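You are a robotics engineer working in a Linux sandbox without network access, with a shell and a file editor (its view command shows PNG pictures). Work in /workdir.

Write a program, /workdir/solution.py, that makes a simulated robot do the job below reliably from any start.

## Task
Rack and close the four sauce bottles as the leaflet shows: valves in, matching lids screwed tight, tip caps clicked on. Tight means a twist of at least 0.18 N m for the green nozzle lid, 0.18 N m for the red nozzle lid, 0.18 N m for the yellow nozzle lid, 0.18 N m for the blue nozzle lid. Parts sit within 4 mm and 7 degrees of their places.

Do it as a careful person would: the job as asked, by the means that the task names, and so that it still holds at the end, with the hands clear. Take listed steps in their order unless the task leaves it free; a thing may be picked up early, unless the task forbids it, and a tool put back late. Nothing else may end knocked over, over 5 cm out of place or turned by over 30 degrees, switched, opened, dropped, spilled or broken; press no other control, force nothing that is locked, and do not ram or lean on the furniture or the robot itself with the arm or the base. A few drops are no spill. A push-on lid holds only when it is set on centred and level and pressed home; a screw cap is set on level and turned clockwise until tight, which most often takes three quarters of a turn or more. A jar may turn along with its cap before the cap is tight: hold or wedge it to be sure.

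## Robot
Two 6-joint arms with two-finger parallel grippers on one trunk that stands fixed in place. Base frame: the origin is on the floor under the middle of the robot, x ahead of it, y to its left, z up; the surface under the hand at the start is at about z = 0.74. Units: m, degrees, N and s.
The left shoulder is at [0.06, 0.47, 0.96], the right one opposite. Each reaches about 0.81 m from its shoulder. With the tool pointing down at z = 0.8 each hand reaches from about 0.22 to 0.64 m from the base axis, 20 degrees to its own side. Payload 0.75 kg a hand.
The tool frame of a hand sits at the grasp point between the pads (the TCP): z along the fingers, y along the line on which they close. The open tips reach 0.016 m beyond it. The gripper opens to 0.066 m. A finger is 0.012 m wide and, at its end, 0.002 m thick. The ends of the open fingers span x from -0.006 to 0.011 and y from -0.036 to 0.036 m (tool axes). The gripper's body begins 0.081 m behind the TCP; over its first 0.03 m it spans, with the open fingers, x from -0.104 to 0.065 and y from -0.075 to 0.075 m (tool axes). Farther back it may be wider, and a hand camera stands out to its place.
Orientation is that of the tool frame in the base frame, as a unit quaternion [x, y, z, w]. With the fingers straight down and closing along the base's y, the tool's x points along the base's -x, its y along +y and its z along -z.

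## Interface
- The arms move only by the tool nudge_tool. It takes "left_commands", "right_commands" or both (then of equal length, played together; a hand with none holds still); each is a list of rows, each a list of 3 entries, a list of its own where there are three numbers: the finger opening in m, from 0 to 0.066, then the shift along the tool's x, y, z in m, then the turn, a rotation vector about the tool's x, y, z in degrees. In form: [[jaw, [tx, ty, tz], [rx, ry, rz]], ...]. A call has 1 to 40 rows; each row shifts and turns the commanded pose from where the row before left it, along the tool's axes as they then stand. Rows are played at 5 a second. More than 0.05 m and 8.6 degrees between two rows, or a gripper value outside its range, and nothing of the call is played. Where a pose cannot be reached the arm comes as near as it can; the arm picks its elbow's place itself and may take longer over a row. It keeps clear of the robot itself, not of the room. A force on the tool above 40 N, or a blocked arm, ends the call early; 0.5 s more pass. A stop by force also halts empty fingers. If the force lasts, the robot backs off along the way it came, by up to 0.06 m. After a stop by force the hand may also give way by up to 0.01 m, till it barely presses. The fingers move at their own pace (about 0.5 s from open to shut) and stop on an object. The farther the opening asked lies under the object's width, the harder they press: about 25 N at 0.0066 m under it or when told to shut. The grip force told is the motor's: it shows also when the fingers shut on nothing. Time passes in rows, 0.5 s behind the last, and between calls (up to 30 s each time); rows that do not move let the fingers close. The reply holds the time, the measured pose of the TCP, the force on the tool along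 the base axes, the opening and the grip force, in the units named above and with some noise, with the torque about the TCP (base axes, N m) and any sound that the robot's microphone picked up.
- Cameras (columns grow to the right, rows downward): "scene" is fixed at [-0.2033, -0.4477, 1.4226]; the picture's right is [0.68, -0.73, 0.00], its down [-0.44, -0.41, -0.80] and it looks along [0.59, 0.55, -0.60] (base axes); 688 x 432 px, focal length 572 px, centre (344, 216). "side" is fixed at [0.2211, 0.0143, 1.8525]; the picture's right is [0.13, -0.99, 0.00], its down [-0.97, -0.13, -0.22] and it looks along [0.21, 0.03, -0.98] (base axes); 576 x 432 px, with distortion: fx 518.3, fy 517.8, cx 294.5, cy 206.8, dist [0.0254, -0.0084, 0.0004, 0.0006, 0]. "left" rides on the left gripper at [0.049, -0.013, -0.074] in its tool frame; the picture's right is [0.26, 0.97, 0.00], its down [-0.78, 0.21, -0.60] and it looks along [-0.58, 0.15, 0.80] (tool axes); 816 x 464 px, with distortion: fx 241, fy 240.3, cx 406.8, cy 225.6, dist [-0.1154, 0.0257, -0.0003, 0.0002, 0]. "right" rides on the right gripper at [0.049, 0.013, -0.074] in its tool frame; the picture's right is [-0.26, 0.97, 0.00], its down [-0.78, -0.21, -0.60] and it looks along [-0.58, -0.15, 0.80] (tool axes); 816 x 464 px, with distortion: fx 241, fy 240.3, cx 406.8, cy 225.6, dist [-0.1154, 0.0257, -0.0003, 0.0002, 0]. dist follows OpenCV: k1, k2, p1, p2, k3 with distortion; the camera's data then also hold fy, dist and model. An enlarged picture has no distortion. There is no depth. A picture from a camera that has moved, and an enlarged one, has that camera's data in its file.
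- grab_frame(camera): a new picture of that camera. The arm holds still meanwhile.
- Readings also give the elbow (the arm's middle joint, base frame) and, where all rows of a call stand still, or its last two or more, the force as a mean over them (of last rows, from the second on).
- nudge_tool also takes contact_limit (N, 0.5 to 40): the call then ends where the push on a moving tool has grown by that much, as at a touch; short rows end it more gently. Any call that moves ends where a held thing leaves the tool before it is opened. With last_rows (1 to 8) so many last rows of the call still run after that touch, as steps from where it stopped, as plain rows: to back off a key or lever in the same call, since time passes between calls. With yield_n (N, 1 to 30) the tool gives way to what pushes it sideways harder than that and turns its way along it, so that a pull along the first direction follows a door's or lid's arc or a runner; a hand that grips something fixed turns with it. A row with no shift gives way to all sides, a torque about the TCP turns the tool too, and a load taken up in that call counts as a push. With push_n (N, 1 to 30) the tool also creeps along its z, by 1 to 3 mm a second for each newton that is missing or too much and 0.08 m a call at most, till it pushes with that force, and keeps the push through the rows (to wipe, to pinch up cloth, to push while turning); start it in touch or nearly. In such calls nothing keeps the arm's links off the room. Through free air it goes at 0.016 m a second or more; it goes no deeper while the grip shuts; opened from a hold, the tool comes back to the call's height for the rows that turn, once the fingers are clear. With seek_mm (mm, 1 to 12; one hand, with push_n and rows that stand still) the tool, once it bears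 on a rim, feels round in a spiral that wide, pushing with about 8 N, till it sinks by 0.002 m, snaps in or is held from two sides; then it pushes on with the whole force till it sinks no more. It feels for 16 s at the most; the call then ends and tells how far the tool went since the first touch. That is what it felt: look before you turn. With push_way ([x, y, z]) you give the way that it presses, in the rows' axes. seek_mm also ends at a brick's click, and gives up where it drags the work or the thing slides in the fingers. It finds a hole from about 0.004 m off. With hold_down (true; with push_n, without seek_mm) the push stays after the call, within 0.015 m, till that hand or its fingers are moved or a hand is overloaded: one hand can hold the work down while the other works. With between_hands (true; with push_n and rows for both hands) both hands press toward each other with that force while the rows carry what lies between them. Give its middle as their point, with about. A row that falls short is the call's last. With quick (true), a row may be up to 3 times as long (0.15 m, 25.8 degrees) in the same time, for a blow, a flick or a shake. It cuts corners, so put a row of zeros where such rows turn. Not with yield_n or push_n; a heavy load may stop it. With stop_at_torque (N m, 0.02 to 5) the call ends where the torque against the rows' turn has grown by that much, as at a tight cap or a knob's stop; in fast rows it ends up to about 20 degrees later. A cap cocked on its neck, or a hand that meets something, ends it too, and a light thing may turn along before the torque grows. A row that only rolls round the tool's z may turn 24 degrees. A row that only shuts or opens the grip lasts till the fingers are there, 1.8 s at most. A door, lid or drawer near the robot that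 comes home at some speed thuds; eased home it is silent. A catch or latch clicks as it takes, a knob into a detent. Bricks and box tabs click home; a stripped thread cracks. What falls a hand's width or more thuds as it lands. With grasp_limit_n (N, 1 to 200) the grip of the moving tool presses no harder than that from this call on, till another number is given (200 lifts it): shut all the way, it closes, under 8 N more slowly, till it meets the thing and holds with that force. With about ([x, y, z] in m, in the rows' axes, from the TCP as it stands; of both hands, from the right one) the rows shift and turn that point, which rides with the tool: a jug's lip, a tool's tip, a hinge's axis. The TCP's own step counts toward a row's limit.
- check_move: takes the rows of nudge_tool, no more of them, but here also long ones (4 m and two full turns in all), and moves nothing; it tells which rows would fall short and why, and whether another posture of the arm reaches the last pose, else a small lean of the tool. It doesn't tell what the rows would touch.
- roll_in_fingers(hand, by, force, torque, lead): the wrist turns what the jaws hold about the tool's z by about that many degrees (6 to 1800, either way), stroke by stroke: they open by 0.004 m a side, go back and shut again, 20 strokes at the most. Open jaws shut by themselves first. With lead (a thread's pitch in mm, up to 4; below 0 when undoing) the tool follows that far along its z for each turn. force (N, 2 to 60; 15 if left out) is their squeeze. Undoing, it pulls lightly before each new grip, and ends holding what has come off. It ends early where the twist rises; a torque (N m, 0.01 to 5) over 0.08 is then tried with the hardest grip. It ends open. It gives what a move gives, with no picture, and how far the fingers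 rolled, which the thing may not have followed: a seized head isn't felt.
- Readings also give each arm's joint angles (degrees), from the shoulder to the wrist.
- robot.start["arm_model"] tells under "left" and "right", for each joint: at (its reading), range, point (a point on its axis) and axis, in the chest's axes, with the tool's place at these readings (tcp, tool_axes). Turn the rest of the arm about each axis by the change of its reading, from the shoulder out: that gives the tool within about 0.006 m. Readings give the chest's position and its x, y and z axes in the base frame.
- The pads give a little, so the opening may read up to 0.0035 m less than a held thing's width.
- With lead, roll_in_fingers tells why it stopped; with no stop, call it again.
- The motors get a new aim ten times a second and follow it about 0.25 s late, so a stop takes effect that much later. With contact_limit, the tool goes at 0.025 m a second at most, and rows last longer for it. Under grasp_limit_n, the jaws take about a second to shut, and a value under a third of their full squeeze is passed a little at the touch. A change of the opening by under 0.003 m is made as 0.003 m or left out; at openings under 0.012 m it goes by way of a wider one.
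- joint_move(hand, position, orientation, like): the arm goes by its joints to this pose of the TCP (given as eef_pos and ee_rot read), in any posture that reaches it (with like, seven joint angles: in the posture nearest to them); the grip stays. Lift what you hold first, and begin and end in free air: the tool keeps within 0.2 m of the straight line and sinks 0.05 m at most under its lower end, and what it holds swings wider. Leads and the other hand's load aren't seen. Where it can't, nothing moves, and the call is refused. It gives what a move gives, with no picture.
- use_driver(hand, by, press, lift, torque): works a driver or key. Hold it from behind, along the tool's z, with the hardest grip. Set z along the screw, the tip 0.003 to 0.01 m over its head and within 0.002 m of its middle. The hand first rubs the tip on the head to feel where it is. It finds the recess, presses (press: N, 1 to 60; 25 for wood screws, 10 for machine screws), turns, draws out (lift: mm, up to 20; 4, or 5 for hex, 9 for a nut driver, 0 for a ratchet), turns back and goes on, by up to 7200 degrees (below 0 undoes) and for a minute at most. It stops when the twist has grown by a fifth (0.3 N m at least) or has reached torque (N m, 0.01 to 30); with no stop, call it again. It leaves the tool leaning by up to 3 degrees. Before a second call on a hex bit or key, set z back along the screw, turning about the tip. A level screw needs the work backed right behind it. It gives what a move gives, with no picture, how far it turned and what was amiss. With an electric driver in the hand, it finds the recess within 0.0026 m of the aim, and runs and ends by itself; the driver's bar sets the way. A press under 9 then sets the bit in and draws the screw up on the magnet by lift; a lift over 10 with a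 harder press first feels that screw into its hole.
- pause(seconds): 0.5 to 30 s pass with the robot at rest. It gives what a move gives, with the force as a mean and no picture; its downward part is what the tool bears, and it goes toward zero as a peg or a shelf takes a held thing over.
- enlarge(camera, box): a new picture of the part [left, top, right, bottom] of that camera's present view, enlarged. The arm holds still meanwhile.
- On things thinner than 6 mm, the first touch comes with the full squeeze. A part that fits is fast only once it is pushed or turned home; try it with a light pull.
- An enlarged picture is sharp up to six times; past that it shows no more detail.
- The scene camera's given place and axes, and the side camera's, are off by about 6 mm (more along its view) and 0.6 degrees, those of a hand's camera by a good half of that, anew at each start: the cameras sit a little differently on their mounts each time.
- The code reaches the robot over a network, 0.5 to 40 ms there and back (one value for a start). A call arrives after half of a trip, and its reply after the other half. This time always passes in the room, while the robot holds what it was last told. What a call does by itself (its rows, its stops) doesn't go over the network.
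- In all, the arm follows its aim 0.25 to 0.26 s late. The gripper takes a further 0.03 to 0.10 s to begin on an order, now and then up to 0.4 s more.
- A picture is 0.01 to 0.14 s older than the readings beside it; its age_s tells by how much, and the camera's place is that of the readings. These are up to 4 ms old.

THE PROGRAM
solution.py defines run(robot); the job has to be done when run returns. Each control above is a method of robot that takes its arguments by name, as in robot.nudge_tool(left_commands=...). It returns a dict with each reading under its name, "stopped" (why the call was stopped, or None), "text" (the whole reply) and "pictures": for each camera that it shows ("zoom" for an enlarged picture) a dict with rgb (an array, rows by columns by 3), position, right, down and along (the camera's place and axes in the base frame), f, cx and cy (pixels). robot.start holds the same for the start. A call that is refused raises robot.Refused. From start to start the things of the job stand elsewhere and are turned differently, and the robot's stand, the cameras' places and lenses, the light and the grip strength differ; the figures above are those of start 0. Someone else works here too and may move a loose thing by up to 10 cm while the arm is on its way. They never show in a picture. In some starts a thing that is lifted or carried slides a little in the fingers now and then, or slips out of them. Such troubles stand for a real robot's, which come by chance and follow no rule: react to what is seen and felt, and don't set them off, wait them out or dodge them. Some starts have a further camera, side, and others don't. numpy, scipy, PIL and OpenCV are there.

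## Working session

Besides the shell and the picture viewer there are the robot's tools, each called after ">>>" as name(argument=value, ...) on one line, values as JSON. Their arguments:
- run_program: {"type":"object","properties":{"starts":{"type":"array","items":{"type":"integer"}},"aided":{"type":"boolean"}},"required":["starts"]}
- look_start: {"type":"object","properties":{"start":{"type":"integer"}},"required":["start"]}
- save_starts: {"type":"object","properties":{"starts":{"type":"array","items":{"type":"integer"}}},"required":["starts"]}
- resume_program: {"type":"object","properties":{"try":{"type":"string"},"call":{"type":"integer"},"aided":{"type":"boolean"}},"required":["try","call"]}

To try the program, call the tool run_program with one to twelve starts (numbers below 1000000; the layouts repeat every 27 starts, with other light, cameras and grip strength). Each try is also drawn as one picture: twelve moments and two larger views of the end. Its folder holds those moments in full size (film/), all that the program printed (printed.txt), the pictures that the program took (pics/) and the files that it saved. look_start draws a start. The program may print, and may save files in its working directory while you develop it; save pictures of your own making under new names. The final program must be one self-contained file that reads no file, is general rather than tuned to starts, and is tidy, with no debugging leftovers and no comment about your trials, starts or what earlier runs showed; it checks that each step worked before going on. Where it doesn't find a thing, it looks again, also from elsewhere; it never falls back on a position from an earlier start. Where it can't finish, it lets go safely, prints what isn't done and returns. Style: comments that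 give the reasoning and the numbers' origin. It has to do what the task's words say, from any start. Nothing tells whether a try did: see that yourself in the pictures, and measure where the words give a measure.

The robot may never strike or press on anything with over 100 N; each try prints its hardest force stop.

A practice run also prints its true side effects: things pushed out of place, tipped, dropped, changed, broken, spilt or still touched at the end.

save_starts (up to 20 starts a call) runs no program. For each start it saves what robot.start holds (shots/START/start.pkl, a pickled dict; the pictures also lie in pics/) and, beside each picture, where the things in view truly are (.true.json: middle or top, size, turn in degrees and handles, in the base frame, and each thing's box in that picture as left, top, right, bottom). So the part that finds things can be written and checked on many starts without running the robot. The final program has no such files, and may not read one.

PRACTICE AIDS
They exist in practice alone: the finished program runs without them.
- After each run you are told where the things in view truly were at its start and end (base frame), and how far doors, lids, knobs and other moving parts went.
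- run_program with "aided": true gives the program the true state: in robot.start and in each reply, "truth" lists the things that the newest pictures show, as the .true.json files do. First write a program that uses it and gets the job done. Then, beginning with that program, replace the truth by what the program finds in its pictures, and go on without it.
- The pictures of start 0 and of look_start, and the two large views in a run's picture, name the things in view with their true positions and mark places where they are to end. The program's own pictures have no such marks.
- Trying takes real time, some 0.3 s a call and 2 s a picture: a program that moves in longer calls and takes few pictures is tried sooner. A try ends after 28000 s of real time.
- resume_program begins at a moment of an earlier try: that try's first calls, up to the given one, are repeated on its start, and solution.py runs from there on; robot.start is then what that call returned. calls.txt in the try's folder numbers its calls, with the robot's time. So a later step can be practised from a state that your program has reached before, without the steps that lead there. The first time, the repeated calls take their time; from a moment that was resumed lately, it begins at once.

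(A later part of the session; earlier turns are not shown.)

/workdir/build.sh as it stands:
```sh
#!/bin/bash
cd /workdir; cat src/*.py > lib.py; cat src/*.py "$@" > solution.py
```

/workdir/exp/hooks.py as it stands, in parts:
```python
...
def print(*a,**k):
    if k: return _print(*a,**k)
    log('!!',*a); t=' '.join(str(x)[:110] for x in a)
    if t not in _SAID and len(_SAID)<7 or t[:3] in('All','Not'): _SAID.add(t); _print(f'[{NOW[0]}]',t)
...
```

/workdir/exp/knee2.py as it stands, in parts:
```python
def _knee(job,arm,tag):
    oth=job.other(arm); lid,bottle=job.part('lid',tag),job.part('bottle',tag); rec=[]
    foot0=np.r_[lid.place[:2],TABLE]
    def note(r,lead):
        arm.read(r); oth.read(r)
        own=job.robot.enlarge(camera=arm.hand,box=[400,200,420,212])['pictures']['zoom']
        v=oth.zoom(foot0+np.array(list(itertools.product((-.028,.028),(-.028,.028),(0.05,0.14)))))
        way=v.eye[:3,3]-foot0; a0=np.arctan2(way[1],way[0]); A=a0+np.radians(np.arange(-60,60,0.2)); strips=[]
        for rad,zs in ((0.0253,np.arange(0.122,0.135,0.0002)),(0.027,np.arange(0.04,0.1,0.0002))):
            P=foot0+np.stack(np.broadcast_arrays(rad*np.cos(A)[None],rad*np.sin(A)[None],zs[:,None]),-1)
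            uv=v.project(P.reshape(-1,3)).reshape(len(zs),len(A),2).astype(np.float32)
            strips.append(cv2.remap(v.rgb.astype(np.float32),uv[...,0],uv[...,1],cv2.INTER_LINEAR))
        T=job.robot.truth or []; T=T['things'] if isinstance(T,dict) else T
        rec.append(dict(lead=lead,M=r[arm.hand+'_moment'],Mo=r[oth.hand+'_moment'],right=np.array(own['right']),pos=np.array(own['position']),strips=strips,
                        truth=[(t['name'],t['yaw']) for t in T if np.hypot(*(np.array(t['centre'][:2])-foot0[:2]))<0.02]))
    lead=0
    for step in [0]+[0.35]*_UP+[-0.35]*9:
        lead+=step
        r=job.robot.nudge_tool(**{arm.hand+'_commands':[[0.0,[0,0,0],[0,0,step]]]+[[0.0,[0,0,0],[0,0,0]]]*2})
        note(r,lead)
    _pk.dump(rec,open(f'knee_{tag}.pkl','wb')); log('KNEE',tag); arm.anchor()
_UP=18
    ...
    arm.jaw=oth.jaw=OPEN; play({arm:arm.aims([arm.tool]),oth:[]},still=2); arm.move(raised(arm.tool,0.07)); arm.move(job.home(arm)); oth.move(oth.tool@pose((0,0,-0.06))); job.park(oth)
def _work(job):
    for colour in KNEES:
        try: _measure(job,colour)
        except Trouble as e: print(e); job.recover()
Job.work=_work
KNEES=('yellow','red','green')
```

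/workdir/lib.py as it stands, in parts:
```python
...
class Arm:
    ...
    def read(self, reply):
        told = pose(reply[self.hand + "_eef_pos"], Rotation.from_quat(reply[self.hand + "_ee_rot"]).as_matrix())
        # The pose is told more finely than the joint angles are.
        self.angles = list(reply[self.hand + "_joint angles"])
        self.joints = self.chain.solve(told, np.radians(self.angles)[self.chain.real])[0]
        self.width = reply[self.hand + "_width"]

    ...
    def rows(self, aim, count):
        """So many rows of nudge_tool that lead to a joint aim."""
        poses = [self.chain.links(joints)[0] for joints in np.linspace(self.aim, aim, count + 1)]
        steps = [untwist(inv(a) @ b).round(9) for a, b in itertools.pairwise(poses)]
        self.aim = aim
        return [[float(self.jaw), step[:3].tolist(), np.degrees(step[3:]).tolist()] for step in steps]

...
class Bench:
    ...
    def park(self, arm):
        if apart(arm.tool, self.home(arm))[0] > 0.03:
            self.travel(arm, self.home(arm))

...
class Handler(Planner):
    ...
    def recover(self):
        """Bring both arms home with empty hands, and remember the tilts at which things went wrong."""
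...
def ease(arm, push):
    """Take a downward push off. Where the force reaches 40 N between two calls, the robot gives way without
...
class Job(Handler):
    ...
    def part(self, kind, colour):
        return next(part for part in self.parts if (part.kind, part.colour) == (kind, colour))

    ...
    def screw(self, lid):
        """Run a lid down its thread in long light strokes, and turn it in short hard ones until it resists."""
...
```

View /tmp/a.png

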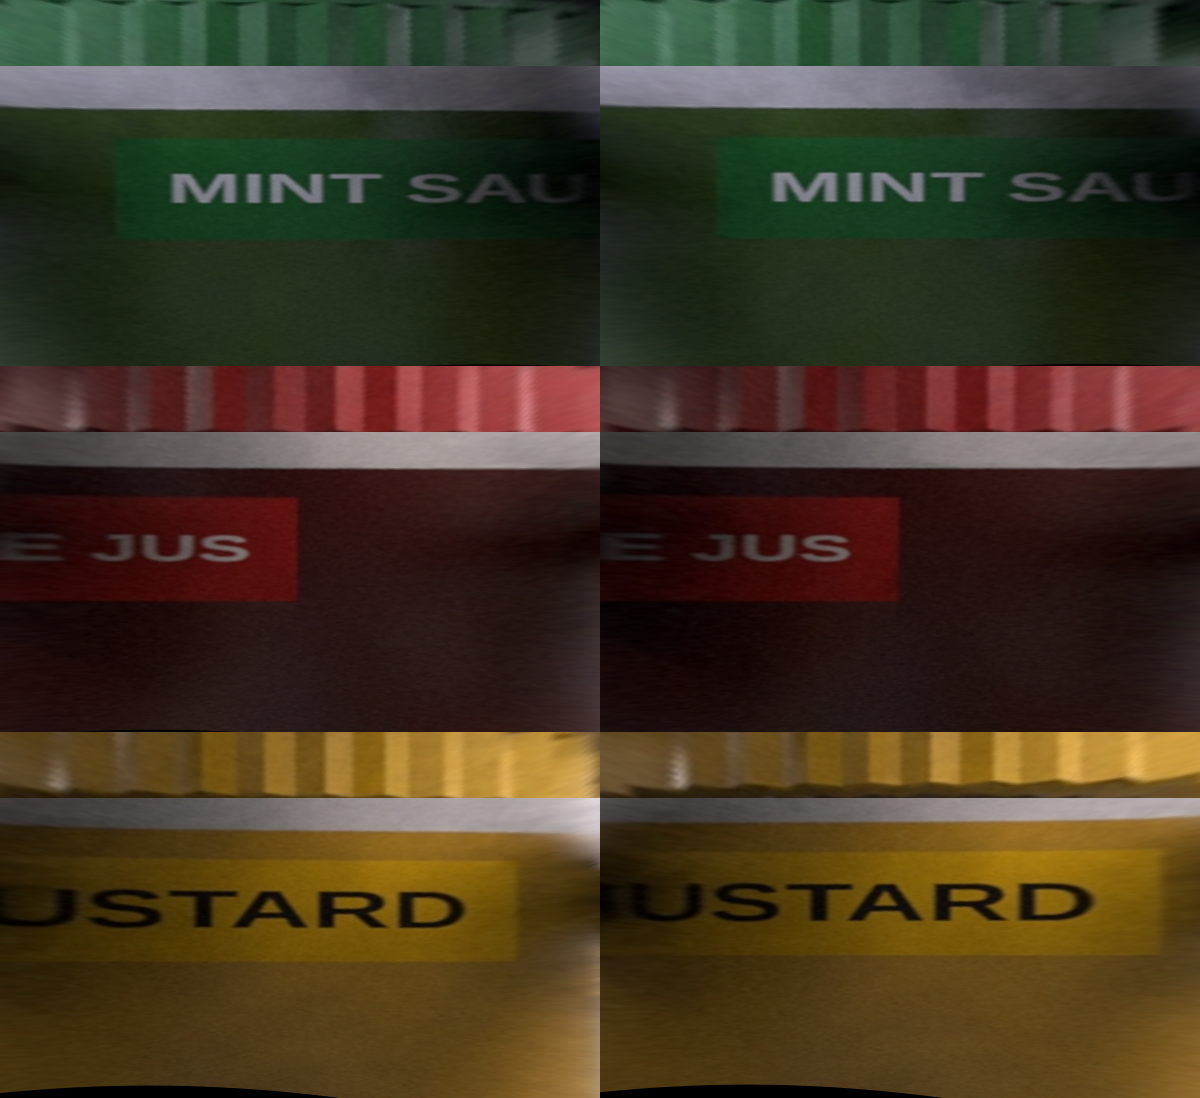

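```bash
cd /workdir && cat > t81.py <<'EOF'
import pickle,sys,glob,numpy as np,cv2
def shift(a,b,rows,cols):
    a=a.mean(2).astype(np.float32); b=b.mean(2).astype(np.float32)
    t=a[rows[0]:rows[1],cols[0]:cols[1]]; r0=max(rows[0]-8,0)
    s=b[r0:rows[1]+8,cols[0]-25:cols[1]+25]
    m=cv2.matchTemplate(s,t,cv2.TM_CCOEFF_NORMED); i,j=np.unravel_index(m.argmax(),m.shape); j=min(max(j,1),m.shape[1]-2)
    return (j-25+0.5*(m[i,j-1]-m[i,j+1])/(m[i,j-1]-2*m[i,j]+m[i,j+1]))*0.2
for f in sorted(glob.glob(sys.argv[1]+'/knee_*.pkl')):
    rec=pickle.load(open(f,'rb')); print(f); y0=np.arctan2(*rec[0]['right'][1::-1]); L=B=0; prev=rec[0]
    for r in rec:
        L+=shift(prev['strips'][0],r['strips'][0],(20,50),(200,400)); B+=shift(prev['strips'][1],r['strips'][1],(140,240),(170,400)); prev=r
        hand=np.degrees(y0-np.arctan2(*r['right'][1::-1]))
        print(f"lead {r['lead']:5.2f} hand {hand:5.2f} motor {(r['lead']-hand)*0.157:5.2f} told {r['M'][2]:5.2f} holder {r['Mo'][2]:5.2f} lid {-L:5.2f} bottle {-B:5.2f} rel {B-L:5.2f}")
EOF
python t81.py runs/056_start59
```

```text
runs/056_start59/knee_green.pkl
lead  0.00 hand  0.00 motor  0.00 told  0.00 holder  0.16 lid  0.00 bottle -0.00 rel  0.00
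lead  0.35 hand  0.01 motor  0.05 told  0.07 holder  0.12 lid  0.19 bottle  0.14 rel  0.04
lead  0.70 hand  0.01 motor  0.11 told  0.11 holder  0.07 lid  0.21 bottle  0.15 rel  0.06
lead  1.05 hand  0.03 motor  0.16 told  0.16 holder  0.07 lid  0.24 bottle  0.16 rel  0.08
lead  1.40 hand  0.08 motor  0.21 told  0.21 holder  0.00 lid  0.43 bottle  0.29 rel  0.15
lead  1.75 hand  0.14 motor  0.25 told  0.16 holder  0.01 lid  0.47 bottle  0.28 rel  0.19
lead  2.10 hand  0.28 motor  0.29 told  0.29 holder -0.07 lid  0.53 bottle  0.25 rel  0.28
lead  2.45 hand  0.40 motor  0.32 told  0.25 holder -0.04 lid  0.78 bottle  0.37 rel  0.41
lead  2.80 hand  0.57 motor  0.35 told  0.37 holder -0.12 lid  0.89 bottle  0.34 rel  0.55
lead  3.15 hand  0.75 motor  0.38 told  0.35 holder -0.08 lid  1.01 bottle  0.31 rel  0.71
lead  3.50 hand  0.99 motor  0.39 told  0.34 holder -0.22 lid  0.92 bottle  0.11 rel  0.80
lead  3.85 hand  1.32 motor  0.40 told  0.40 holder -0.18 lid  1.02 bottle  0.07 rel  0.96
lead  4.20 hand  1.51 motor  0.42 told  0.35 holder -0.13 lid  1.15 bottle  0.04 rel  1.11
lead  4.55 hand  1.93 motor  0.41 told  0.41 holder -0.20 lid  1.46 bottle  0.21 rel  1.25
lead  4.90 hand  2.27 motor  0.41 told  0.39 holder -0.18 lid  1.53 bottle  0.17 rel  1.36
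lead  5.25 hand  2.67 motor  0.40 told  0.39 holder -0.22 lid  1.67 bottle  0.15 rel  1.51
lead  5.60 hand  2.82 motor  0.44 told  0.38 holder -0.22 lid  1.72 bottle  0.14 rel  1.58
lead  5.95 hand  3.27 motor  0.42 told  0.37 holder -0.24 lid  1.87 bottle  0.16 rel  1.71
lead  6.30 hand  3.77 motor  0.40 told  0.34 holder -0.29 lid  1.46 bottle -0.20 rel  1.65
lead  5.95 hand  3.85 motor  0.33 told  0.30 holder -0.23 lid  1.50 bottle -0.20 rel  1.69
lead  5.60 hand  3.90 motor  0.27 told  0.30 holder -0.20 lid  1.55 bottle -0.19 rel  1.74
lead  5.25 hand  3.92 motor  0.21 told  0.24 holder -0.10 lid  1.75 bottle -0.02 rel  1.77
lead  4.90 hand  3.92 motor  0.15 told  0.14 holder -0.10 lid  1.73 bottle -0.02 rel  1.75
lead  4.55 hand  3.92 motor  0.10 told  0.15 holder -0.14 lid  1.75 bottle -0.01 rel  1.76
lead  4.20 hand  3.92 motor  0.04 told  0.12 holder -0.12 lid  1.73 bottle -0.01 rel  1.74
lead  3.85 hand  3.89 motor -0.01 told  0.07 holder -0.08 lid  1.83 bottle  0.04 rel  1.79
lead  3.50 hand  3.86 motor -0.06 told -0.07 holder -0.10 lid  2.08 bottle  0.21 rel  1.87
lead  3.15 hand  3.84 motor -0.11 told -0.01 holder -0.01 lid  2.06 bottle  0.19 rel  1.88
runs/056_start59/knee_red.pkl
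lead  0.00 hand  0.00 motor  0.00 told  0.01 holder  0.14 lid -0.00 bottle  0.00 rel -0.00
lead  0.35 hand  0.01 motor  0.05 told  0.09 holder  0.05 lid  0.04 bottle  0.05 rel -0.01
lead  0.70 hand  0.02 motor  0.11 told  0.11 holder -0.05 lid  0.02 bottle  0.04 rel -0.02
lead  1.05 hand  0.03 motor  0.16 told  0.12 holder -0.04 lid -0.01 bottle -0.00 rel -0.01
lead  1.40 hand  0.08 motor  0.21 told  0.22 holder -0.07 lid -0.01 bottle  0.02 rel -0.03
lead  1.75 hand  0.19 motor  0.25 told  0.25 holder -0.16 lid  0.04 bottle -0.01 rel  0.05
lead  2.10 hand  0.31 motor  0.28 told  0.24 holder -0.10 lid  0.10 bottle -0.02 rel  0.11
lead  2.45 hand  0.42 motor  0.32 told  0.25 holder -0.13 lid  0.20 bottle  0.01 rel  0.19
lead  2.80 hand  0.59 motor  0.35 told  0.31 holder -0.22 lid  0.34 bottle -0.00 rel  0.34
lead  3.15 hand  0.79 motor  0.37 told  0.37 holder -0.17 lid  0.43 bottle -0.05 rel  0.48
lead  3.50 hand  1.00 motor  0.39 told  0.40 holder -0.24 lid  0.56 bottle -0.12 rel  0.68
lead  3.85 hand  1.21 motor  0.41 told  0.38 holder -0.24 lid  0.54 bottle -0.32 rel  0.86
lead  4.20 hand  1.40 motor  0.44 told  0.43 holder -0.24 lid  0.76 bottle -0.32 rel  1.07
lead  4.55 hand  1.63 motor  0.46 told  0.40 holder -0.22 lid  0.78 bottle -0.39 rel  1.17
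lead  4.90 hand  1.85 motor  0.48 told  0.48 holder -0.31 lid  0.93 bottle -0.42 rel  1.35
lead  5.25 hand  2.08 motor  0.50 told  0.48 holder -0.29 lid  1.11 bottle -0.42 rel  1.54
lead  5.60 hand  2.34 motor  0.51 told  0.45 holder -0.30 lid  1.61 bottle -0.04 rel  1.65
lead  5.95 hand  2.57 motor  0.53 told  0.49 holder -0.32 lid  1.60 bottle -0.14 rel  1.74
lead  6.30 hand  2.81 motor  0.55 told  0.58 holder -0.31 lid  1.71 bottle -0.21 rel  1.91
lead  5.95 hand  3.04 motor  0.46 told  0.54 holder -0.39 lid  1.84 bottle -0.33 rel  2.16
lead  5.60 hand  3.18 motor  0.38 told  0.43 holder -0.39 lid  2.13 bottle -0.18 rel  2.31
lead  5.25 hand  3.26 motor  0.31 told  0.35 holder -0.28 lid  2.19 bottle -0.20 rel  2.38
lead  4.90 hand  3.31 motor  0.25 told  0.31 holder -0.25 lid  2.27 bottle -0.13 rel  2.40
lead  4.55 hand  3.32 motor  0.19 told  0.24 holder -0.20 lid  2.26 bottle -0.15 rel  2.41
lead  4.20 hand  3.32 motor  0.14 told  0.16 holder -0.22 lid  2.26 bottle -0.14 rel  2.40
lead  3.85 hand  3.32 motor  0.08 told  0.20 holder -0.19 lid  2.26 bottle -0.15 rel  2.40
lead  3.50 hand  3.32 motor  0.03 told  0.12 holder -0.13 lid  2.25 bottle -0.16 rel  2.41
lead  3.15 hand  3.30 motor -0.02 told  0.07 holder -0.11 lid  2.25 bottle -0.15 rel  2.39
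runs/056_start59/knee_yellow.pkl
lead  0.00 hand  0.00 motor  0.00 told  0.08 holder -0.14 lid -0.00 bottle  0.00 rel -0.00
lead  0.35 hand  0.00 motor  0.05 told  0.08 holder -0.13 lid -0.10 bottle -0.12 rel  0.02
lead  0.70 hand  0.01 motor  0.11 told  0.13 holder -0.12 lid -0.06 bottle -0.10 rel  0.04
lead  1.05 hand  0.03 motor  0.16 told  0.23 holder -0.13 lid -0.06 bottle -0.11 rel  0.05
lead  1.40 hand  0.09 motor  0.21 told  0.25 holder -0.16 lid -0.18 bottle -0.26 rel  0.08
lead  1.75 hand  0.19 motor  0.25 told  0.26 holder -0.15 lid -0.02 bottle -0.22 rel  0.20
lead  2.10 hand  0.33 motor  0.28 told  0.31 holder -0.18 lid -0.05 bottle -0.37 rel  0.32
lead  2.45 hand  0.51 motor  0.30 told  0.37 holder -0.24 lid  0.02 bottle -0.43 rel  0.46
lead  2.80 hand  0.68 motor  0.33 told  0.33 holder -0.20 lid  0.07 bottle -0.55 rel  0.61
lead  3.15 hand  0.90 motor  0.35 told  0.37 holder -0.15 lid -0.43 bottle -1.09 rel  0.67
lead  3.50 hand  1.22 motor  0.36 told  0.40 holder -0.34 lid -1.14 bottle -1.88 rel  0.74
lead  3.85 hand  1.44 motor  0.38 told  0.36 holder -0.37 lid -1.33 bottle -2.22 rel  0.89
lead  4.20 hand  1.69 motor  0.39 told  0.44 holder -0.40 lid -1.54 bottle -2.56 rel  1.02
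lead  4.55 hand  1.90 motor  0.42 told  0.39 holder -0.34 lid -1.61 bottle -2.79 rel  1.18
lead  4.90 hand  2.10 motor  0.44 told  0.38 holder -0.35 lid -1.51 bottle -2.86 rel  1.34
lead  5.25 hand  2.35 motor  0.46 told  0.47 holder -0.41 lid -1.43 bottle -2.91 rel  1.47
lead  5.60 hand  2.56 motor  0.48 told  0.42 holder -0.39 lid -1.33 bottle -2.99 rel  1.66
lead  5.95 hand  2.79 motor  0.50 told  0.47 holder -0.45 lid -1.26 bottle -3.04 rel  1.78
lead  6.30 hand  3.05 motor  0.51 told  0.46 holder -0.39 lid -1.33 bottle -3.24 rel  1.91
lead  5.95 hand  3.24 motor  0.43 told  0.44 holder -0.45 lid -1.11 bottle -3.20 rel  2.09
lead  5.60 hand  3.36 motor  0.35 told  0.38 holder -0.35 lid -1.12 bottle -3.28 rel  2.16
lead  5.25 hand  3.42 motor  0.29 told  0.30 holder -0.21 lid -1.06 bottle -3.29 rel  2.23
lead  4.90 hand  3.44 motor  0.23 told  0.26 holder -0.21 lid -1.15 bottle -3.35 rel  2.21
lead  4.55 hand  3.45 motor  0.17 told  0.17 holder -0.22 lid -0.96 bottle -3.19 rel  2.24
lead  4.20 hand  3.44 motor  0.12 told  0.12 holder -0.20 lid -1.02 bottle -3.25 rel  2.23
lead  3.85 hand  3.44 motor  0.06 told  0.12 holder -0.25 lid -1.00 bottle -3.22 rel  2.23
lead  3.50 hand  3.41 motor  0.01 told  0.02 holder -0.17 lid -0.80 bottle -3.03 rel  2.23
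lead  3.15 hand  3.33 motor -0.03 told  0.03 holder -0.13 lid -0.52 bottle -2.91 rel  2.39
```

```bash
cd /workdir && python - <<'EOF'
s=open('exp/knee2.py').read()
i=s.index('    lead=0\n'); j=s.index('    _pk.dump(rec')
s=s[:i]+'''    row=lambda a: [0.0,[0,0,0],[0,0,float(a)]]
    r=job.robot.nudge_tool(**{arm.hand+'_commands':[row(0)]*3}); note(r,0); cmd=0
    for L in (0.2,0.25,0.3,0.35,0.4,0.45,0.5,0.6):
        for _ in range(2):
            hand=np.degrees(np.arctan2(*rec[0]['right'][1::-1])-np.arctan2(*rec[-1]['right'][1::-1])); hand=(hand+180)%360-180
            up=hand+L/0.157-cmd; back=L/0.157-0.2; cmd+=up-back
            r=job.robot.nudge_tool(**{arm.hand+'_commands':[row(up),row(0),row(0),row(0),row(-back),row(0)]}); note(r,L)
'''+s[j:]
s=s.replace('''def _work(job):
''','''def _work(job):
    for _ in range(2):
        try: job.screw(job.part('lid','blue'))
        except Trouble as e: print(e); job.recover()
    for arm in job.arms: job.park(arm)
''')
open('exp/knee3.py','w').write(s)
EOF
./build.sh exp/devwrap.py exp/hooks.py exp/knee3.py
```

```text
(no output)
```

>>> resume_program(try="047_start59", call=880)

```text
start 59: the program ran to its end; ended at 1860 s after 262 calls; force stops 0; side effects: none; picture: runs/057_start59/film.png
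truly, at the start (base frame, m): black bottle plate middle [0.338, 0.085, 0.745], turned -90.0 degrees; mint sauce bottle middle [0.561, 0.412, 0.807], turned -106.0 degrees; drip valve middle [0.256, 0.438, 0.751], turned -107.0 degrees; red wine jus bottle middle [0.403, 0.318, 0.807], turned -171.0 degrees; drip valve middle [0.333, 0.412, 0.751], turned 69.0 degrees; mustard bottle middle [0.502, 0.312, 0.807], turned -95.0 degrees; drip valve middle [0.636, -0.225, 0.751], turned 54.0 degrees; aioli bottle middle [0.237, 0.256, 0.807], turned 114.0 degrees; drip valve middle [0.224, -0.208, 0.751], turned 173.0 degrees; green nozzle lid middle [0.386, -0.224, 0.767], turned -179.0 degrees; green tip cap middle [0.237, -0.159, 0.75], turned -16.0 degrees; red nozzle lid middle [0.427, -0.143, 0.767], turned 11.0 degrees; red tip cap middle [0.296, -0.162, 0.75], turned -171.0 degrees; yellow nozzle lid middle [0.303, -0.225, 0.767], turned -163.0 degrees; yellow tip cap middle [0.251, 0.069, 0.75], turned -87.0 degrees; blue nozzle lid middle [0.548, -0.124, 0.767], turned -90.0 degrees
truly, at the end (base frame, m): black bottle plate middle [0.464, 0.084, 0.797], turned -90.0 degrees; mint sauce bottle middle [0.333, 0.143, 0.807], turned 26.0 degrees; red wine jus bottle middle [0.333, -0.056, 0.807], turned -62.0 degrees; mustard bottle middle [0.253, -0.008, 0.807], turned 12.0 degrees; aioli bottle middle [0.465, -0.024, 0.817], turned 65.0 degrees; green nozzle lid middle [0.333, 0.143, 0.887], turned -145.0 degrees; green tip cap middle [0.237, -0.159, 0.75], turned -16.0 degrees; red nozzle lid middle [0.333, -0.056, 0.887], turned 2.0 degrees; red tip cap middle [0.296, -0.162, 0.75], turned -171.0 degrees; yellow nozzle lid middle [0.253, -0.008, 0.887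], turned 138.0 degrees; yellow tip cap middle [0.251, 0.069, 0.75], turned -87.0 degrees; blue nozzle lid middle [0.465, -0.024, 0.897], turned -20.0 degrees; blue tip cap middle [0.47, -0.261, 0.75], turned 132.0 degrees; black mill head middle [0.368, 0.543, 0.757], turned -90.0 degrees; top nut middle [0.28, 0.557, 0.749], turned -90.0 degrees; mill collar middle [0.463, 0.537, 0.749], turned -90.0 degrees
[1127] the left arm finds no free way to [ 0.351 -0.007  0.84 ]
[1142] the right arm finds no free way to [0.284 0.112 0.84 ]
[1142] Not done: green bottle, red bottle, yellow bottle, green valve, red valve, yellow valve, green cap, red cap, y
```

```bash
cd /workdir && cp solution_048.py solution.py; R=$(ls -d runs/057_*); grep "KNEE\|MEASURE\|!!\|Trace\|Error\|stroke " $R/dev.txt | cut -c1-120; cat > t82.py <<'EOF'
import pickle,sys,glob,numpy as np,cv2
exec(open('t81.py').read().split('for f in')[0])
for f in sorted(glob.glob(sys.argv[1]+'/knee_*.pkl')):
    rec=pickle.load(open(f,'rb')); print(f); prev=rec[0]; tot=0
    for r in rec[1:]:
        L=shift(prev['strips'][0],r['strips'][0],(20,50),(200,400)); B=shift(prev['strips'][1],r['strips'][1],(140,240),(170,400))
        hand=np.degrees(np.arctan2(*prev['right'][1::-1])-np.arctan2(*r['right'][1::-1])); prev=r; tot+=B-L
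        print(f"pulse {r['lead']:5.2f} hand {hand:5.2f} rel {B-L:5.2f} total {tot:5.2f}")
EOF
python t82.py $R
```

```text
[889]   stroke 12.0 full False M 0.22 F 15 z 871.6
[897]   stroke 12.0 full False M 0.26 F 18 z 871.5
[905]   stroke 26.0 gauge False M 0.29 F 30 z 871.4
[914]   stroke 26.0 gauge True M 0.01 F 8 z 871.3
[921]   stroke 26.0 full False M 0.29 F 31 z 871.4
[929]   stroke 28.0 full False M 0.23 F 33 z 871.4
[937]   stroke 29.6499 full False M 0.29 F 35 z 871.4
[945]   stroke 29.2954 full False M 0.32 F 34 z 871.5
[953]   stroke 29.2954 full False M 0.22 F 35 z 871.5
[966]   stroke 12.0 full False M 0.17 F 18 z 871.4
[974]   stroke 12.0 full False M 0.26 F 20 z 871.2
[983]   stroke 26.0 gauge True M -0.03 F 11 z 871.4
[990]   stroke 26.0 full False M 0.28 F 31 z 871.4
[998]   stroke 28.0 full False M 0.28 F 34 z 871.4
[1006]   stroke 28.0761 full False M 0.27 F 35 z 871.6
[1014]   stroke 28.0761 full False M 0.28 F 33 z 871.2
[1022]   stroke 28.0761 full False M 0.17 F 31 z 871.4
[1027] MEASURE yellow left 15.0 [0.252, -0.01, 0.74] 0.0134 0
[1106] KNEE yellow
[1112] MEASURE red left 15.0 [0.332, -0.06, 0.74] 0.0068 1
[1127] !! the left arm finds no free way to [ 0.351 -0.007  0.84 ]
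[1127] MEASURE green left 5.0 [0.332, 0.14, 0.74] 0.0019 0
[1142] !! the right arm finds no free way to [0.284 0.112 0.84 ]
[1142] !! Not done: green bottle, red bottle, yellow bottle, green valve, red valve, yellow valve, green cap, red cap, y
runs/057_start59/knee_yellow.pkl
pulse  0.20 hand  0.04 rel  0.02 total  0.02
pulse  0.20 hand  0.04 rel  0.03 total  0.05
pulse  0.25 hand  0.08 rel  0.05 total  0.11
pulse  0.25 hand  0.07 rel  0.11 total  0.22
pulse  0.30 hand  0.09 rel  0.05 total  0.27
pulse  0.30 hand  0.07 rel  0.08 total  0.35
pulse  0.35 hand  0.13 rel  0.07 total  0.42
pulse  0.35 hand  0.11 rel  0.10 total  0.52
pulse  0.40 hand  0.17 rel  0.08 total  0.60
pulse  0.40 hand  0.16 rel  0.11 total  0.71
pulse  0.45 hand  0.13 rel  0.14 total  0.85
pulse  0.45 hand  0.16 rel  0.08 total  0.93
pulse  0.50 hand  0.34 rel  0.05 total  0.98
pulse  0.50 hand  0.24 rel  0.12 total  1.10
pulse  0.60 hand  0.76 rel  0.08 total  1.18
pulse  0.60 hand  0.87 rel  0.07 total  1.24
```

```bash
cd /workdir
./build.sh && python -m py_compile solution.py && awk 'length>120' solution.py | wc -l && diff solution.py solution_048.py | head -50; cp solution.py solution_058.py
```

```text
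0
2120,2128d2119
< def ease(arm, push):
<     """Take a downward push off. Where the force reaches 40 N between two calls, the robot gives way without
<     telling, and a ramp back would lift the hand. So within the readings' noise of that, the aim is told anew."""
<     if arm.strain > 38:
<         arm.anchor()
<     else:
<         play({arm: ramp(arm, arm.tool, push, 1)}, still=0)
< 
< 
2402c2393
<         goal, push, arm.strain = raised(arm.tool, -1 * MM), 0, 0.0
---
>         goal, push = raised(arm.tool, -1 * MM), 0
2407c2398
<         ease(arm, push)
---
>         play({arm: ramp(arm, arm.tool, push, 0)})
2428d2418
<         arm.strain = 0.0
2440c2430
<             ease(arm, press)
---
>             play({arm: ramp(arm, arm.tool, press, 1)}, still=0)
2463a2454
>             arm.strain = 0.0
```

>>> run_program(starts=[3008,3012,3016,3020,3022,3023])

```text
start 3008: the program ran to its end; ended at 1626 s after 924 calls; force stops 0; side effects: none; picture: runs/058_start3008/film.png
truly, at the start (base frame, m): black bottle plate middle [0.448, -0.027, 0.745], turned -90.0 degrees; mint sauce bottle middle [0.675, 0.401, 0.807], turned -61.0 degrees; drip valve middle [0.343, 0.124, 0.751], turned -173.0 degrees; red wine jus bottle middle [0.38, 0.294, 0.807], turned 165.0 degrees; drip valve middle [0.588, 0.364, 0.751], turned -166.0 degrees; mustard bottle middle [0.485, 0.292, 0.807], turned -81.0 degrees; drip valve middle [0.654, -0.124, 0.751], turned -121.0 degrees; aioli bottle middle [0.45, 0.377, 0.807], turned -10.0 degrees; drip valve middle [0.345, -0.2, 0.751], turned 99.0 degrees; green nozzle lid middle [0.418, -0.286, 0.767], turned 105.0 degrees; green tip cap middle [0.322, 0.032, 0.75], turned -65.0 degrees; red nozzle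 lid middle [0.591, -0.255, 0.767], turned -93.0 degrees; red tip cap middle [0.647, 0.105, 0.75], turned 85.0 degrees; yellow nozzle lid middle [0.682, -0.287, 0.767], turned 135.0 degrees; yellow tip cap middle [0.34, 0.182, 0.75], turned 92.0 degrees; blue nozzle lid middle [0.516, -0.286, 0.767], turned 158.0 degrees
truly, at the end (base frame, m): black bottle plate middle [0.563, 0.034, 0.797], turned -90.0 degrees; mint sauce bottle middle [0.562, 0.142, 0.817], turned 101.0 degrees; drip valve middle [0.563, 0.07, 0.886], turned 84.0 degrees; red wine jus bottle middle [0.563, 0.07, 0.817], turned -83.0 degrees; drip valve middle [0.563, 0.142, 0.886], turned 49.0 degrees; mustard bottle middle [0.562, -0.001, 0.817], turned 131.0 degrees; drip valve middle [0.563, -0.001, 0.886], turned 61.0 degrees; aioli bottle middle [0.562, -0.073, 0.817], turned 60.0 degrees; drip valve middle [0.562, -0.073, 0.886], turned -7.0 degrees; green nozzle lid middle [0.562, 0.142, 0.897], turned 120.0 degrees; green tip cap middle [0.562, 0.142, 0.924], turned -115.0 degrees; red nozzle lid middle [0.563, 0.07, 0.897], turned 170.0 degrees; red tip cap middle [0.563, 0.07, 0.924], turned 115.0 degrees; yellow nozzle lid middle [0.562, -0.001, 0.897], turned 178.0 degrees; yellow tip cap middle [0.562, -0.001, 0.924], turned 33.0 degrees; blue nozzle lid middle [0.562, -0.073, 0.897], turned 69.0 degrees
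All four bottles are racked and closed.

start 3012: the program ran to its end; ended at 1428 s after 905 calls; force stops 0; side effects: none; picture: runs/058_start3012/film.png
truly, at the start (base frame, m): black bottle plate middle [0.388, -0.115, 0.745], turned -90.0 degrees; mint sauce bottle middle [0.52, 0.22, 0.807], turned -91.0 degrees; drip valve middle [0.637, 0.203, 0.751], turned -84.0 degrees; red wine jus bottle middle [0.441, 0.114, 0.807], turned -99.0 degrees; drip valve middle [0.34, 0.13, 0.751], turned -107.0 degrees; mustard bottle middle [0.567, 0.143, 0.807], turned -86.0 degrees; drip valve middle [0.311, -0.273, 0.751], turned 91.0 degrees; aioli bottle middle [0.4, 0.22, 0.807], turned -109.0 degrees; drip valve middle [0.585, -0.459, 0.751], turned -72.0 degrees; green nozzle lid middle [0.456, -0.377, 0.767], turned 89.0 degrees; green tip cap middle [0.508, -0.331, 0.75], turned -1.0 degrees; red nozzle lid middle [0.694, -0.366, 0.767], turned 153.0 degrees; red tip cap middle [0.305, -0.155, 0.75], turned 33.0 degrees; yellow nozzle lid middle [0.361, -0.426, 0.767], turned 44.0 degrees; yellow tip cap middle [0.276, 0.005, 0.75], turned 77.0 degrees; blue nozzle lid middle [0.563, -0.356, 0.767], turned -85.0 degrees
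truly, at the end (base frame, m): black bottle plate middle [0.512, -0.116, 0.797], turned -90.0 degrees; mint sauce bottle middle [0.511, -0.009, 0.817], turned 12.0 degrees; drip valve middle [0.511, -0.008, 0.886], turned 21.0 degrees; red wine jus bottle middle [0.513, -0.08, 0.817], turned 77.0 degrees; drip valve middle [0.513, -0.079, 0.886], turned 116.0 degrees; mustard bottle middle [0.512, -0.152, 0.817], turned -6.0 degrees; drip valve middle [0.512, -0.152, 0.886], turned 96.0 degrees; aioli bottle middle [0.511, -0.225, 0.817], turned -25.0 degrees; drip valve middle [0.51, -0.225, 0.886], turned 94.0 degrees; green nozzle lid middle [0.511, -0.009, 0.897], turned 42.0 degrees; green tip cap middle [0.511, -0.009, 0.924], turned -51.0 degrees; red nozzle lid middle [0.513, -0.08, 0.897], turned -128.0 degrees; red tip cap middle [0.513, -0.08, 0.924], turned -37.0 degrees; yellow nozzle lid middle [0.512, -0.152, 0.897], turned -115.0 degrees; yellow tip cap middle [0.512, -0.152, 0.924], turned 37.0 degrees; blue nozzle lid middle [0.511, -0.225, 0.897], turned -121.0 degrees
All four bottles are racked and closed.

start 3016: the program ran to its end; ended at 1545 s after 936 calls; force stops 0; side effects: none; picture: runs/058_start3016/film.png
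truly, at the start (base frame, m): black bottle plate middle [0.388, -0.065, 0.745], turned -90.0 degrees; mint sauce bottle middle [0.509, 0.17, 0.807], turned -93.0 degrees; drip valve middle [0.317, 0.158, 0.751], turned 24.0 degrees; red wine jus bottle middle [0.425, 0.225, 0.807], turned -12.0 degrees; drip valve middle [0.602, 0.122, 0.751], turned -17.0 degrees; mustard bottle middle [0.684, 0.307, 0.807], turned -18.0 degrees; drip valve middle [0.403, -0.293, 0.751], turned 30.0 degrees; aioli bottle middle [0.313, 0.254, 0.807], turned -136.0 degrees; drip valve middle [0.616, -0.218, 0.751], turned -100.0 degrees; green nozzle lid middle [0.301, -0.352, 0.767], turned -77.0 degrees; green tip cap middle [0.31, -0.164, 0.75], turned -41.0 degrees; red nozzle lid middle [0.579, -0.412, 0.767], turned 167.0 degrees; red tip cap middle [0.287, -0.024, 0.75], turned -99.0 degrees; yellow nozzle lid middle [0.407, -0.375, 0.767], turned -156.0 degrees; yellow tip cap middle [0.318, -0.292, 0.75], turned 68.0 degrees; blue nozzle lid middle [0.698, -0.308, 0.767], turned 102.0 degrees
truly, at the end (base frame, m): black bottle plate middle [0.512, -0.066, 0.797], turned -90.0 degrees; mint sauce bottle middle [0.513, 0.043, 0.817], turned 75.0 degrees; drip valve middle [0.514, 0.044, 0.886], turned 64.0 degrees; red wine jus bottle middle [0.511, -0.029, 0.817], turned 44.0 degrees; drip valve middle [0.512, -0.029, 0.886], turned 174.0 degrees; mustard bottle middle [0.513, -0.101, 0.817], turned 41.0 degrees; drip valve middle [0.51, -0.174, 0.886], turned 139.0 degrees; aioli bottle middle [0.511, -0.174, 0.817], turned -45.0 degrees; drip valve middle [0.513, -0.101, 0.886], turned 87.0 degrees; green nozzle lid middle [0.513, 0.043, 0.897], turned 163.0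 degrees; green tip cap middle [0.513, 0.043, 0.924], turned -100.0 degrees; red nozzle lid middle [0.511, -0.029, 0.897], turned 75.0 degrees; red tip cap middle [0.511, -0.029, 0.924], turned 161.0 degrees; yellow nozzle lid middle [0.513, -0.101, 0.897], turned 75.0 degrees; yellow tip cap middle [0.513, -0.101, 0.924], turned -161.0 degrees; blue nozzle lid middle [0.511, -0.174, 0.897], turned 124.0 degrees
no longer where it was: valve
All four bottles are racked and closed.

start 3020: the program ran to its end; ended at 1518 s after 898 calls; force stops 0; side effects: none; picture: runs/058_start3020/film.png
truly, at the start (base frame, m): black bottle plate middle [0.388, -0.001, 0.745], turned -91.0 degrees; mint sauce bottle middle [0.669, 0.331, 0.807], turned 19.0 degrees; drip valve middle [0.611, 0.424, 0.751], turned 71.0 degrees; red wine jus bottle middle [0.419, 0.285, 0.807], turned -114.0 degrees; drip valve middle [0.296, 0.245, 0.751], turned -33.0 degrees; mustard bottle middle [0.324, 0.416, 0.807], turned -91.0 degrees; drip valve middle [0.304, 0.09, 0.751], turned 86.0 degrees; aioli bottle middle [0.436, 0.38, 0.807], turned -119.0 degrees; drip valve middle [0.457, -0.338, 0.751], turned 56.0 degrees; green nozzle lid middle [0.331, -0.305, 0.767], turned 174.0 degrees; green tip cap middle [0.322, -0.15, 0.75], turned 90.0 degrees; red nozzle lid middle [0.43, -0.243, 0.767], turned -35.0 degrees; red tip cap middle [0.453, -0.171, 0.75], turned -62.0 degrees; yellow nozzle lid middle [0.582, -0.215, 0.767], turned 133.0 degrees; yellow tip cap middle [0.589, -0.122, 0.75], turned 161.0 degrees; blue nozzle lid middle [0.576, -0.296, 0.767], turned -171.0 degrees
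truly, at the end (base frame, m): black bottle plate middle [0.513, 0.034, 0.797], turned -90.0 degrees; mint sauce bottle middle [0.511, 0.144, 0.817], turned 153.0 degrees; drip valve middle [0.511, 0.144, 0.886], turned 109.0 degrees; red wine jus bottle middle [0.514, 0.071, 0.817], turned -23.0 degrees; drip valve middle [0.513, -0.001, 0.886], turned -25.0 degrees; mustard bottle middle [0.513, -0.001, 0.817], turned -91.0 degrees; drip valve middle [0.514, 0.071, 0.886], turned -178.0 degrees; aioli bottle middle [0.512, -0.075, 0.817], turned -174.0 degrees; drip valve middle [0.512, -0.074, 0.886], turned 51.0 degrees; green nozzle lid middle [0.511, 0.144, 0.897], turned -82.0 degrees; green tip cap middle [0.511, 0.144, 0.924], turned 170.0 degrees; red nozzle lid middle [0.514, 0.071, 0.897], turned -72.0 degrees; red tip cap middle [0.514, 0.071, 0.924], turned -91.0 degrees; yellow nozzle lid middle [0.513, -0.001, 0.897], turned 14.0 degrees; yellow tip cap middle [0.513, -0.001, 0.924], turned 170.0 degrees; blue nozzle lid middle [0.512, -0.075, 0.897], turned 6.0 degrees
All four bottles are racked and closed.

start 3022: the program ran to its end; ended at 1708 s after 962 calls; force stops 0; side effects: none; picture: runs/058_start3022/film.png
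truly, at the start (base frame, m): black bottle plate middle [0.438, -0.015, 0.745], turned -90.0 degrees; mint sauce bottle middle [0.63, 0.333, 0.807], turned 169.0 degrees; drip valve middle [0.426, 0.27, 0.751], turned 63.0 degrees; red wine jus bottle middle [0.51, 0.285, 0.807], turned -44.0 degrees; drip valve middle [0.412, 0.37, 0.751], turned 68.0 degrees; mustard bottle middle [0.609, 0.21, 0.807], turned -84.0 degrees; drip valve middle [0.359, -0.219, 0.751], turned -170.0 degrees; aioli bottle middle [0.341, 0.077, 0.807], turned -15.0 degrees; drip valve middle [0.425, -0.334, 0.751], turned -74.0 degrees; green nozzle lid middle [0.468, -0.251, 0.767], turned -23.0 degrees; green tip cap middle [0.372, -0.086, 0.75], turned -107.0 degrees; red nozzle lid middle [0.622, -0.343, 0.767], turned -102.0 degrees; red tip cap middle [0.53, -0.234, 0.75], turned 145.0 degrees; yellow nozzle lid middle [0.329, -0.335, 0.767], turned -115.0 degrees; yellow tip cap middle [0.545, -0.313, 0.75], turned 126.0 degrees; blue nozzle lid middle [0.736, -0.279, 0.767], turned 161.0 degrees
truly, at the end (base frame, m): black bottle plate middle [0.563, -0.016, 0.797], turned -90.0 degrees; mint sauce bottle middle [0.562, 0.092, 0.817], turned -135.0 degrees; drip valve middle [0.562, 0.021, 0.886], turned 153.0 degrees; red wine jus bottle middle [0.562, 0.02, 0.817], turned 168.0 degrees; drip valve middle [0.562, 0.093, 0.886], turned 47.0 degrees; mustard bottle middle [0.563, -0.051, 0.817], turned 57.0 degrees; drip valve middle [0.563, -0.051, 0.886], turned 55.0 degrees; aioli bottle middle [0.564, -0.123, 0.817], turned 180.0 degrees; drip valve middle [0.564, -0.124, 0.886], turned 46.0 degrees; green nozzle lid middle [0.562, 0.092, 0.897], turned -126.0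 degrees; green tip cap middle [0.562, 0.092, 0.924], turned -60.0 degrees; red nozzle lid middle [0.562, 0.02, 0.897], turned -178.0 degrees; red tip cap middle [0.562, 0.02, 0.924], turned 119.0 degrees; yellow nozzle lid middle [0.563, -0.051, 0.897], turned 118.0 degrees; yellow tip cap middle [0.563, -0.051, 0.924], turned -166.0 degrees; blue nozzle lid middle [0.564, -0.123, 0.897], turned 163.0 degrees
All four bottles are racked and closed.

start 3023: the program ran to its end; ended at 1573 s after 924 calls; force stops 0; side effects: none; picture: runs/058_start3023/film.png
truly, at the start (base frame, m): black bottle plate middle [0.39, 0.099, 0.745], turned -88.0 degrees; mint sauce bottle middle [0.734, 0.338, 0.807], turned -62.0 degrees; drip valve middle [0.292, 0.297, 0.751], turned -155.0 degrees; red wine jus bottle middle [0.288, 0.063, 0.807], turned -72.0 degrees; drip valve middle [0.289, 0.371, 0.751], turned -39.0 degrees; mustard bottle middle [0.632, 0.34, 0.807], turned -62.0 degrees; drip valve middle [0.299, -0.304, 0.751], turned -153.0 degrees; aioli bottle middle [0.437, 0.342, 0.807], turned -39.0 degrees; drip valve middle [0.388, -0.147, 0.751], turned -124.0 degrees; green nozzle lid middle [0.427, -0.227, 0.767], turned 178.0 degrees; green tip cap middle [0.272, -0.181, 0.75], turned -162.0 degrees; red nozzle lid middle [0.526, -0.232, 0.767], turned -79.0 degrees; red tip cap middle [0.579, -0.307, 0.75], turned -11.0 degrees; yellow nozzle lid middle [0.393, -0.301, 0.767], turned 11.0 degrees; yellow tip cap middle [0.552, -0.171, 0.75], turned -92.0 degrees; blue nozzle lid middle [0.668, -0.266, 0.767], turned -62.0 degrees
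truly, at the end (base frame, m): black bottle plate middle [0.512, 0.034, 0.797], turned -90.0 degrees; mint sauce bottle middle [0.511, 0.143, 0.817], turned 34.0 degrees; drip valve middle [0.513, -0.002, 0.886], turned -83.0 degrees; red wine jus bottle middle [0.513, 0.071, 0.817], turned -151.0 degrees; drip valve middle [0.511, 0.143, 0.886], turned -7.0 degrees; mustard bottle middle [0.513, -0.001, 0.817], turned 20.0 degrees; drip valve middle [0.512, -0.074, 0.886], turned 138.0 degrees; aioli bottle middle [0.511, -0.074, 0.817], turned 68.0 degrees; drip valve middle [0.513, 0.071, 0.886], turned 122.0 degrees; green nozzle lid middle [0.511, 0.143, 0.897], turned -152.0 degrees; green tip cap middle [0.511, 0.143, 0.924], turned -162.0 degrees; red nozzle lid middle [0.513, 0.071, 0.897], turned -71.0 degrees; red tip cap middle [0.513, 0.071, 0.924], turned -31.0 degrees; yellow nozzle lid middle [0.513, -0.001, 0.897], turned 96.0 degrees; yellow tip cap middle [0.513, -0.001, 0.924], turned -122.0 degrees; blue nozzle lid middle [0.511, -0.074, 0.897], turned -15.0 degrees
All four bottles are racked and closed.
```

```bash
cd /workdir; cmp solution.py solution_058.py
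```

```text
(no output)
```

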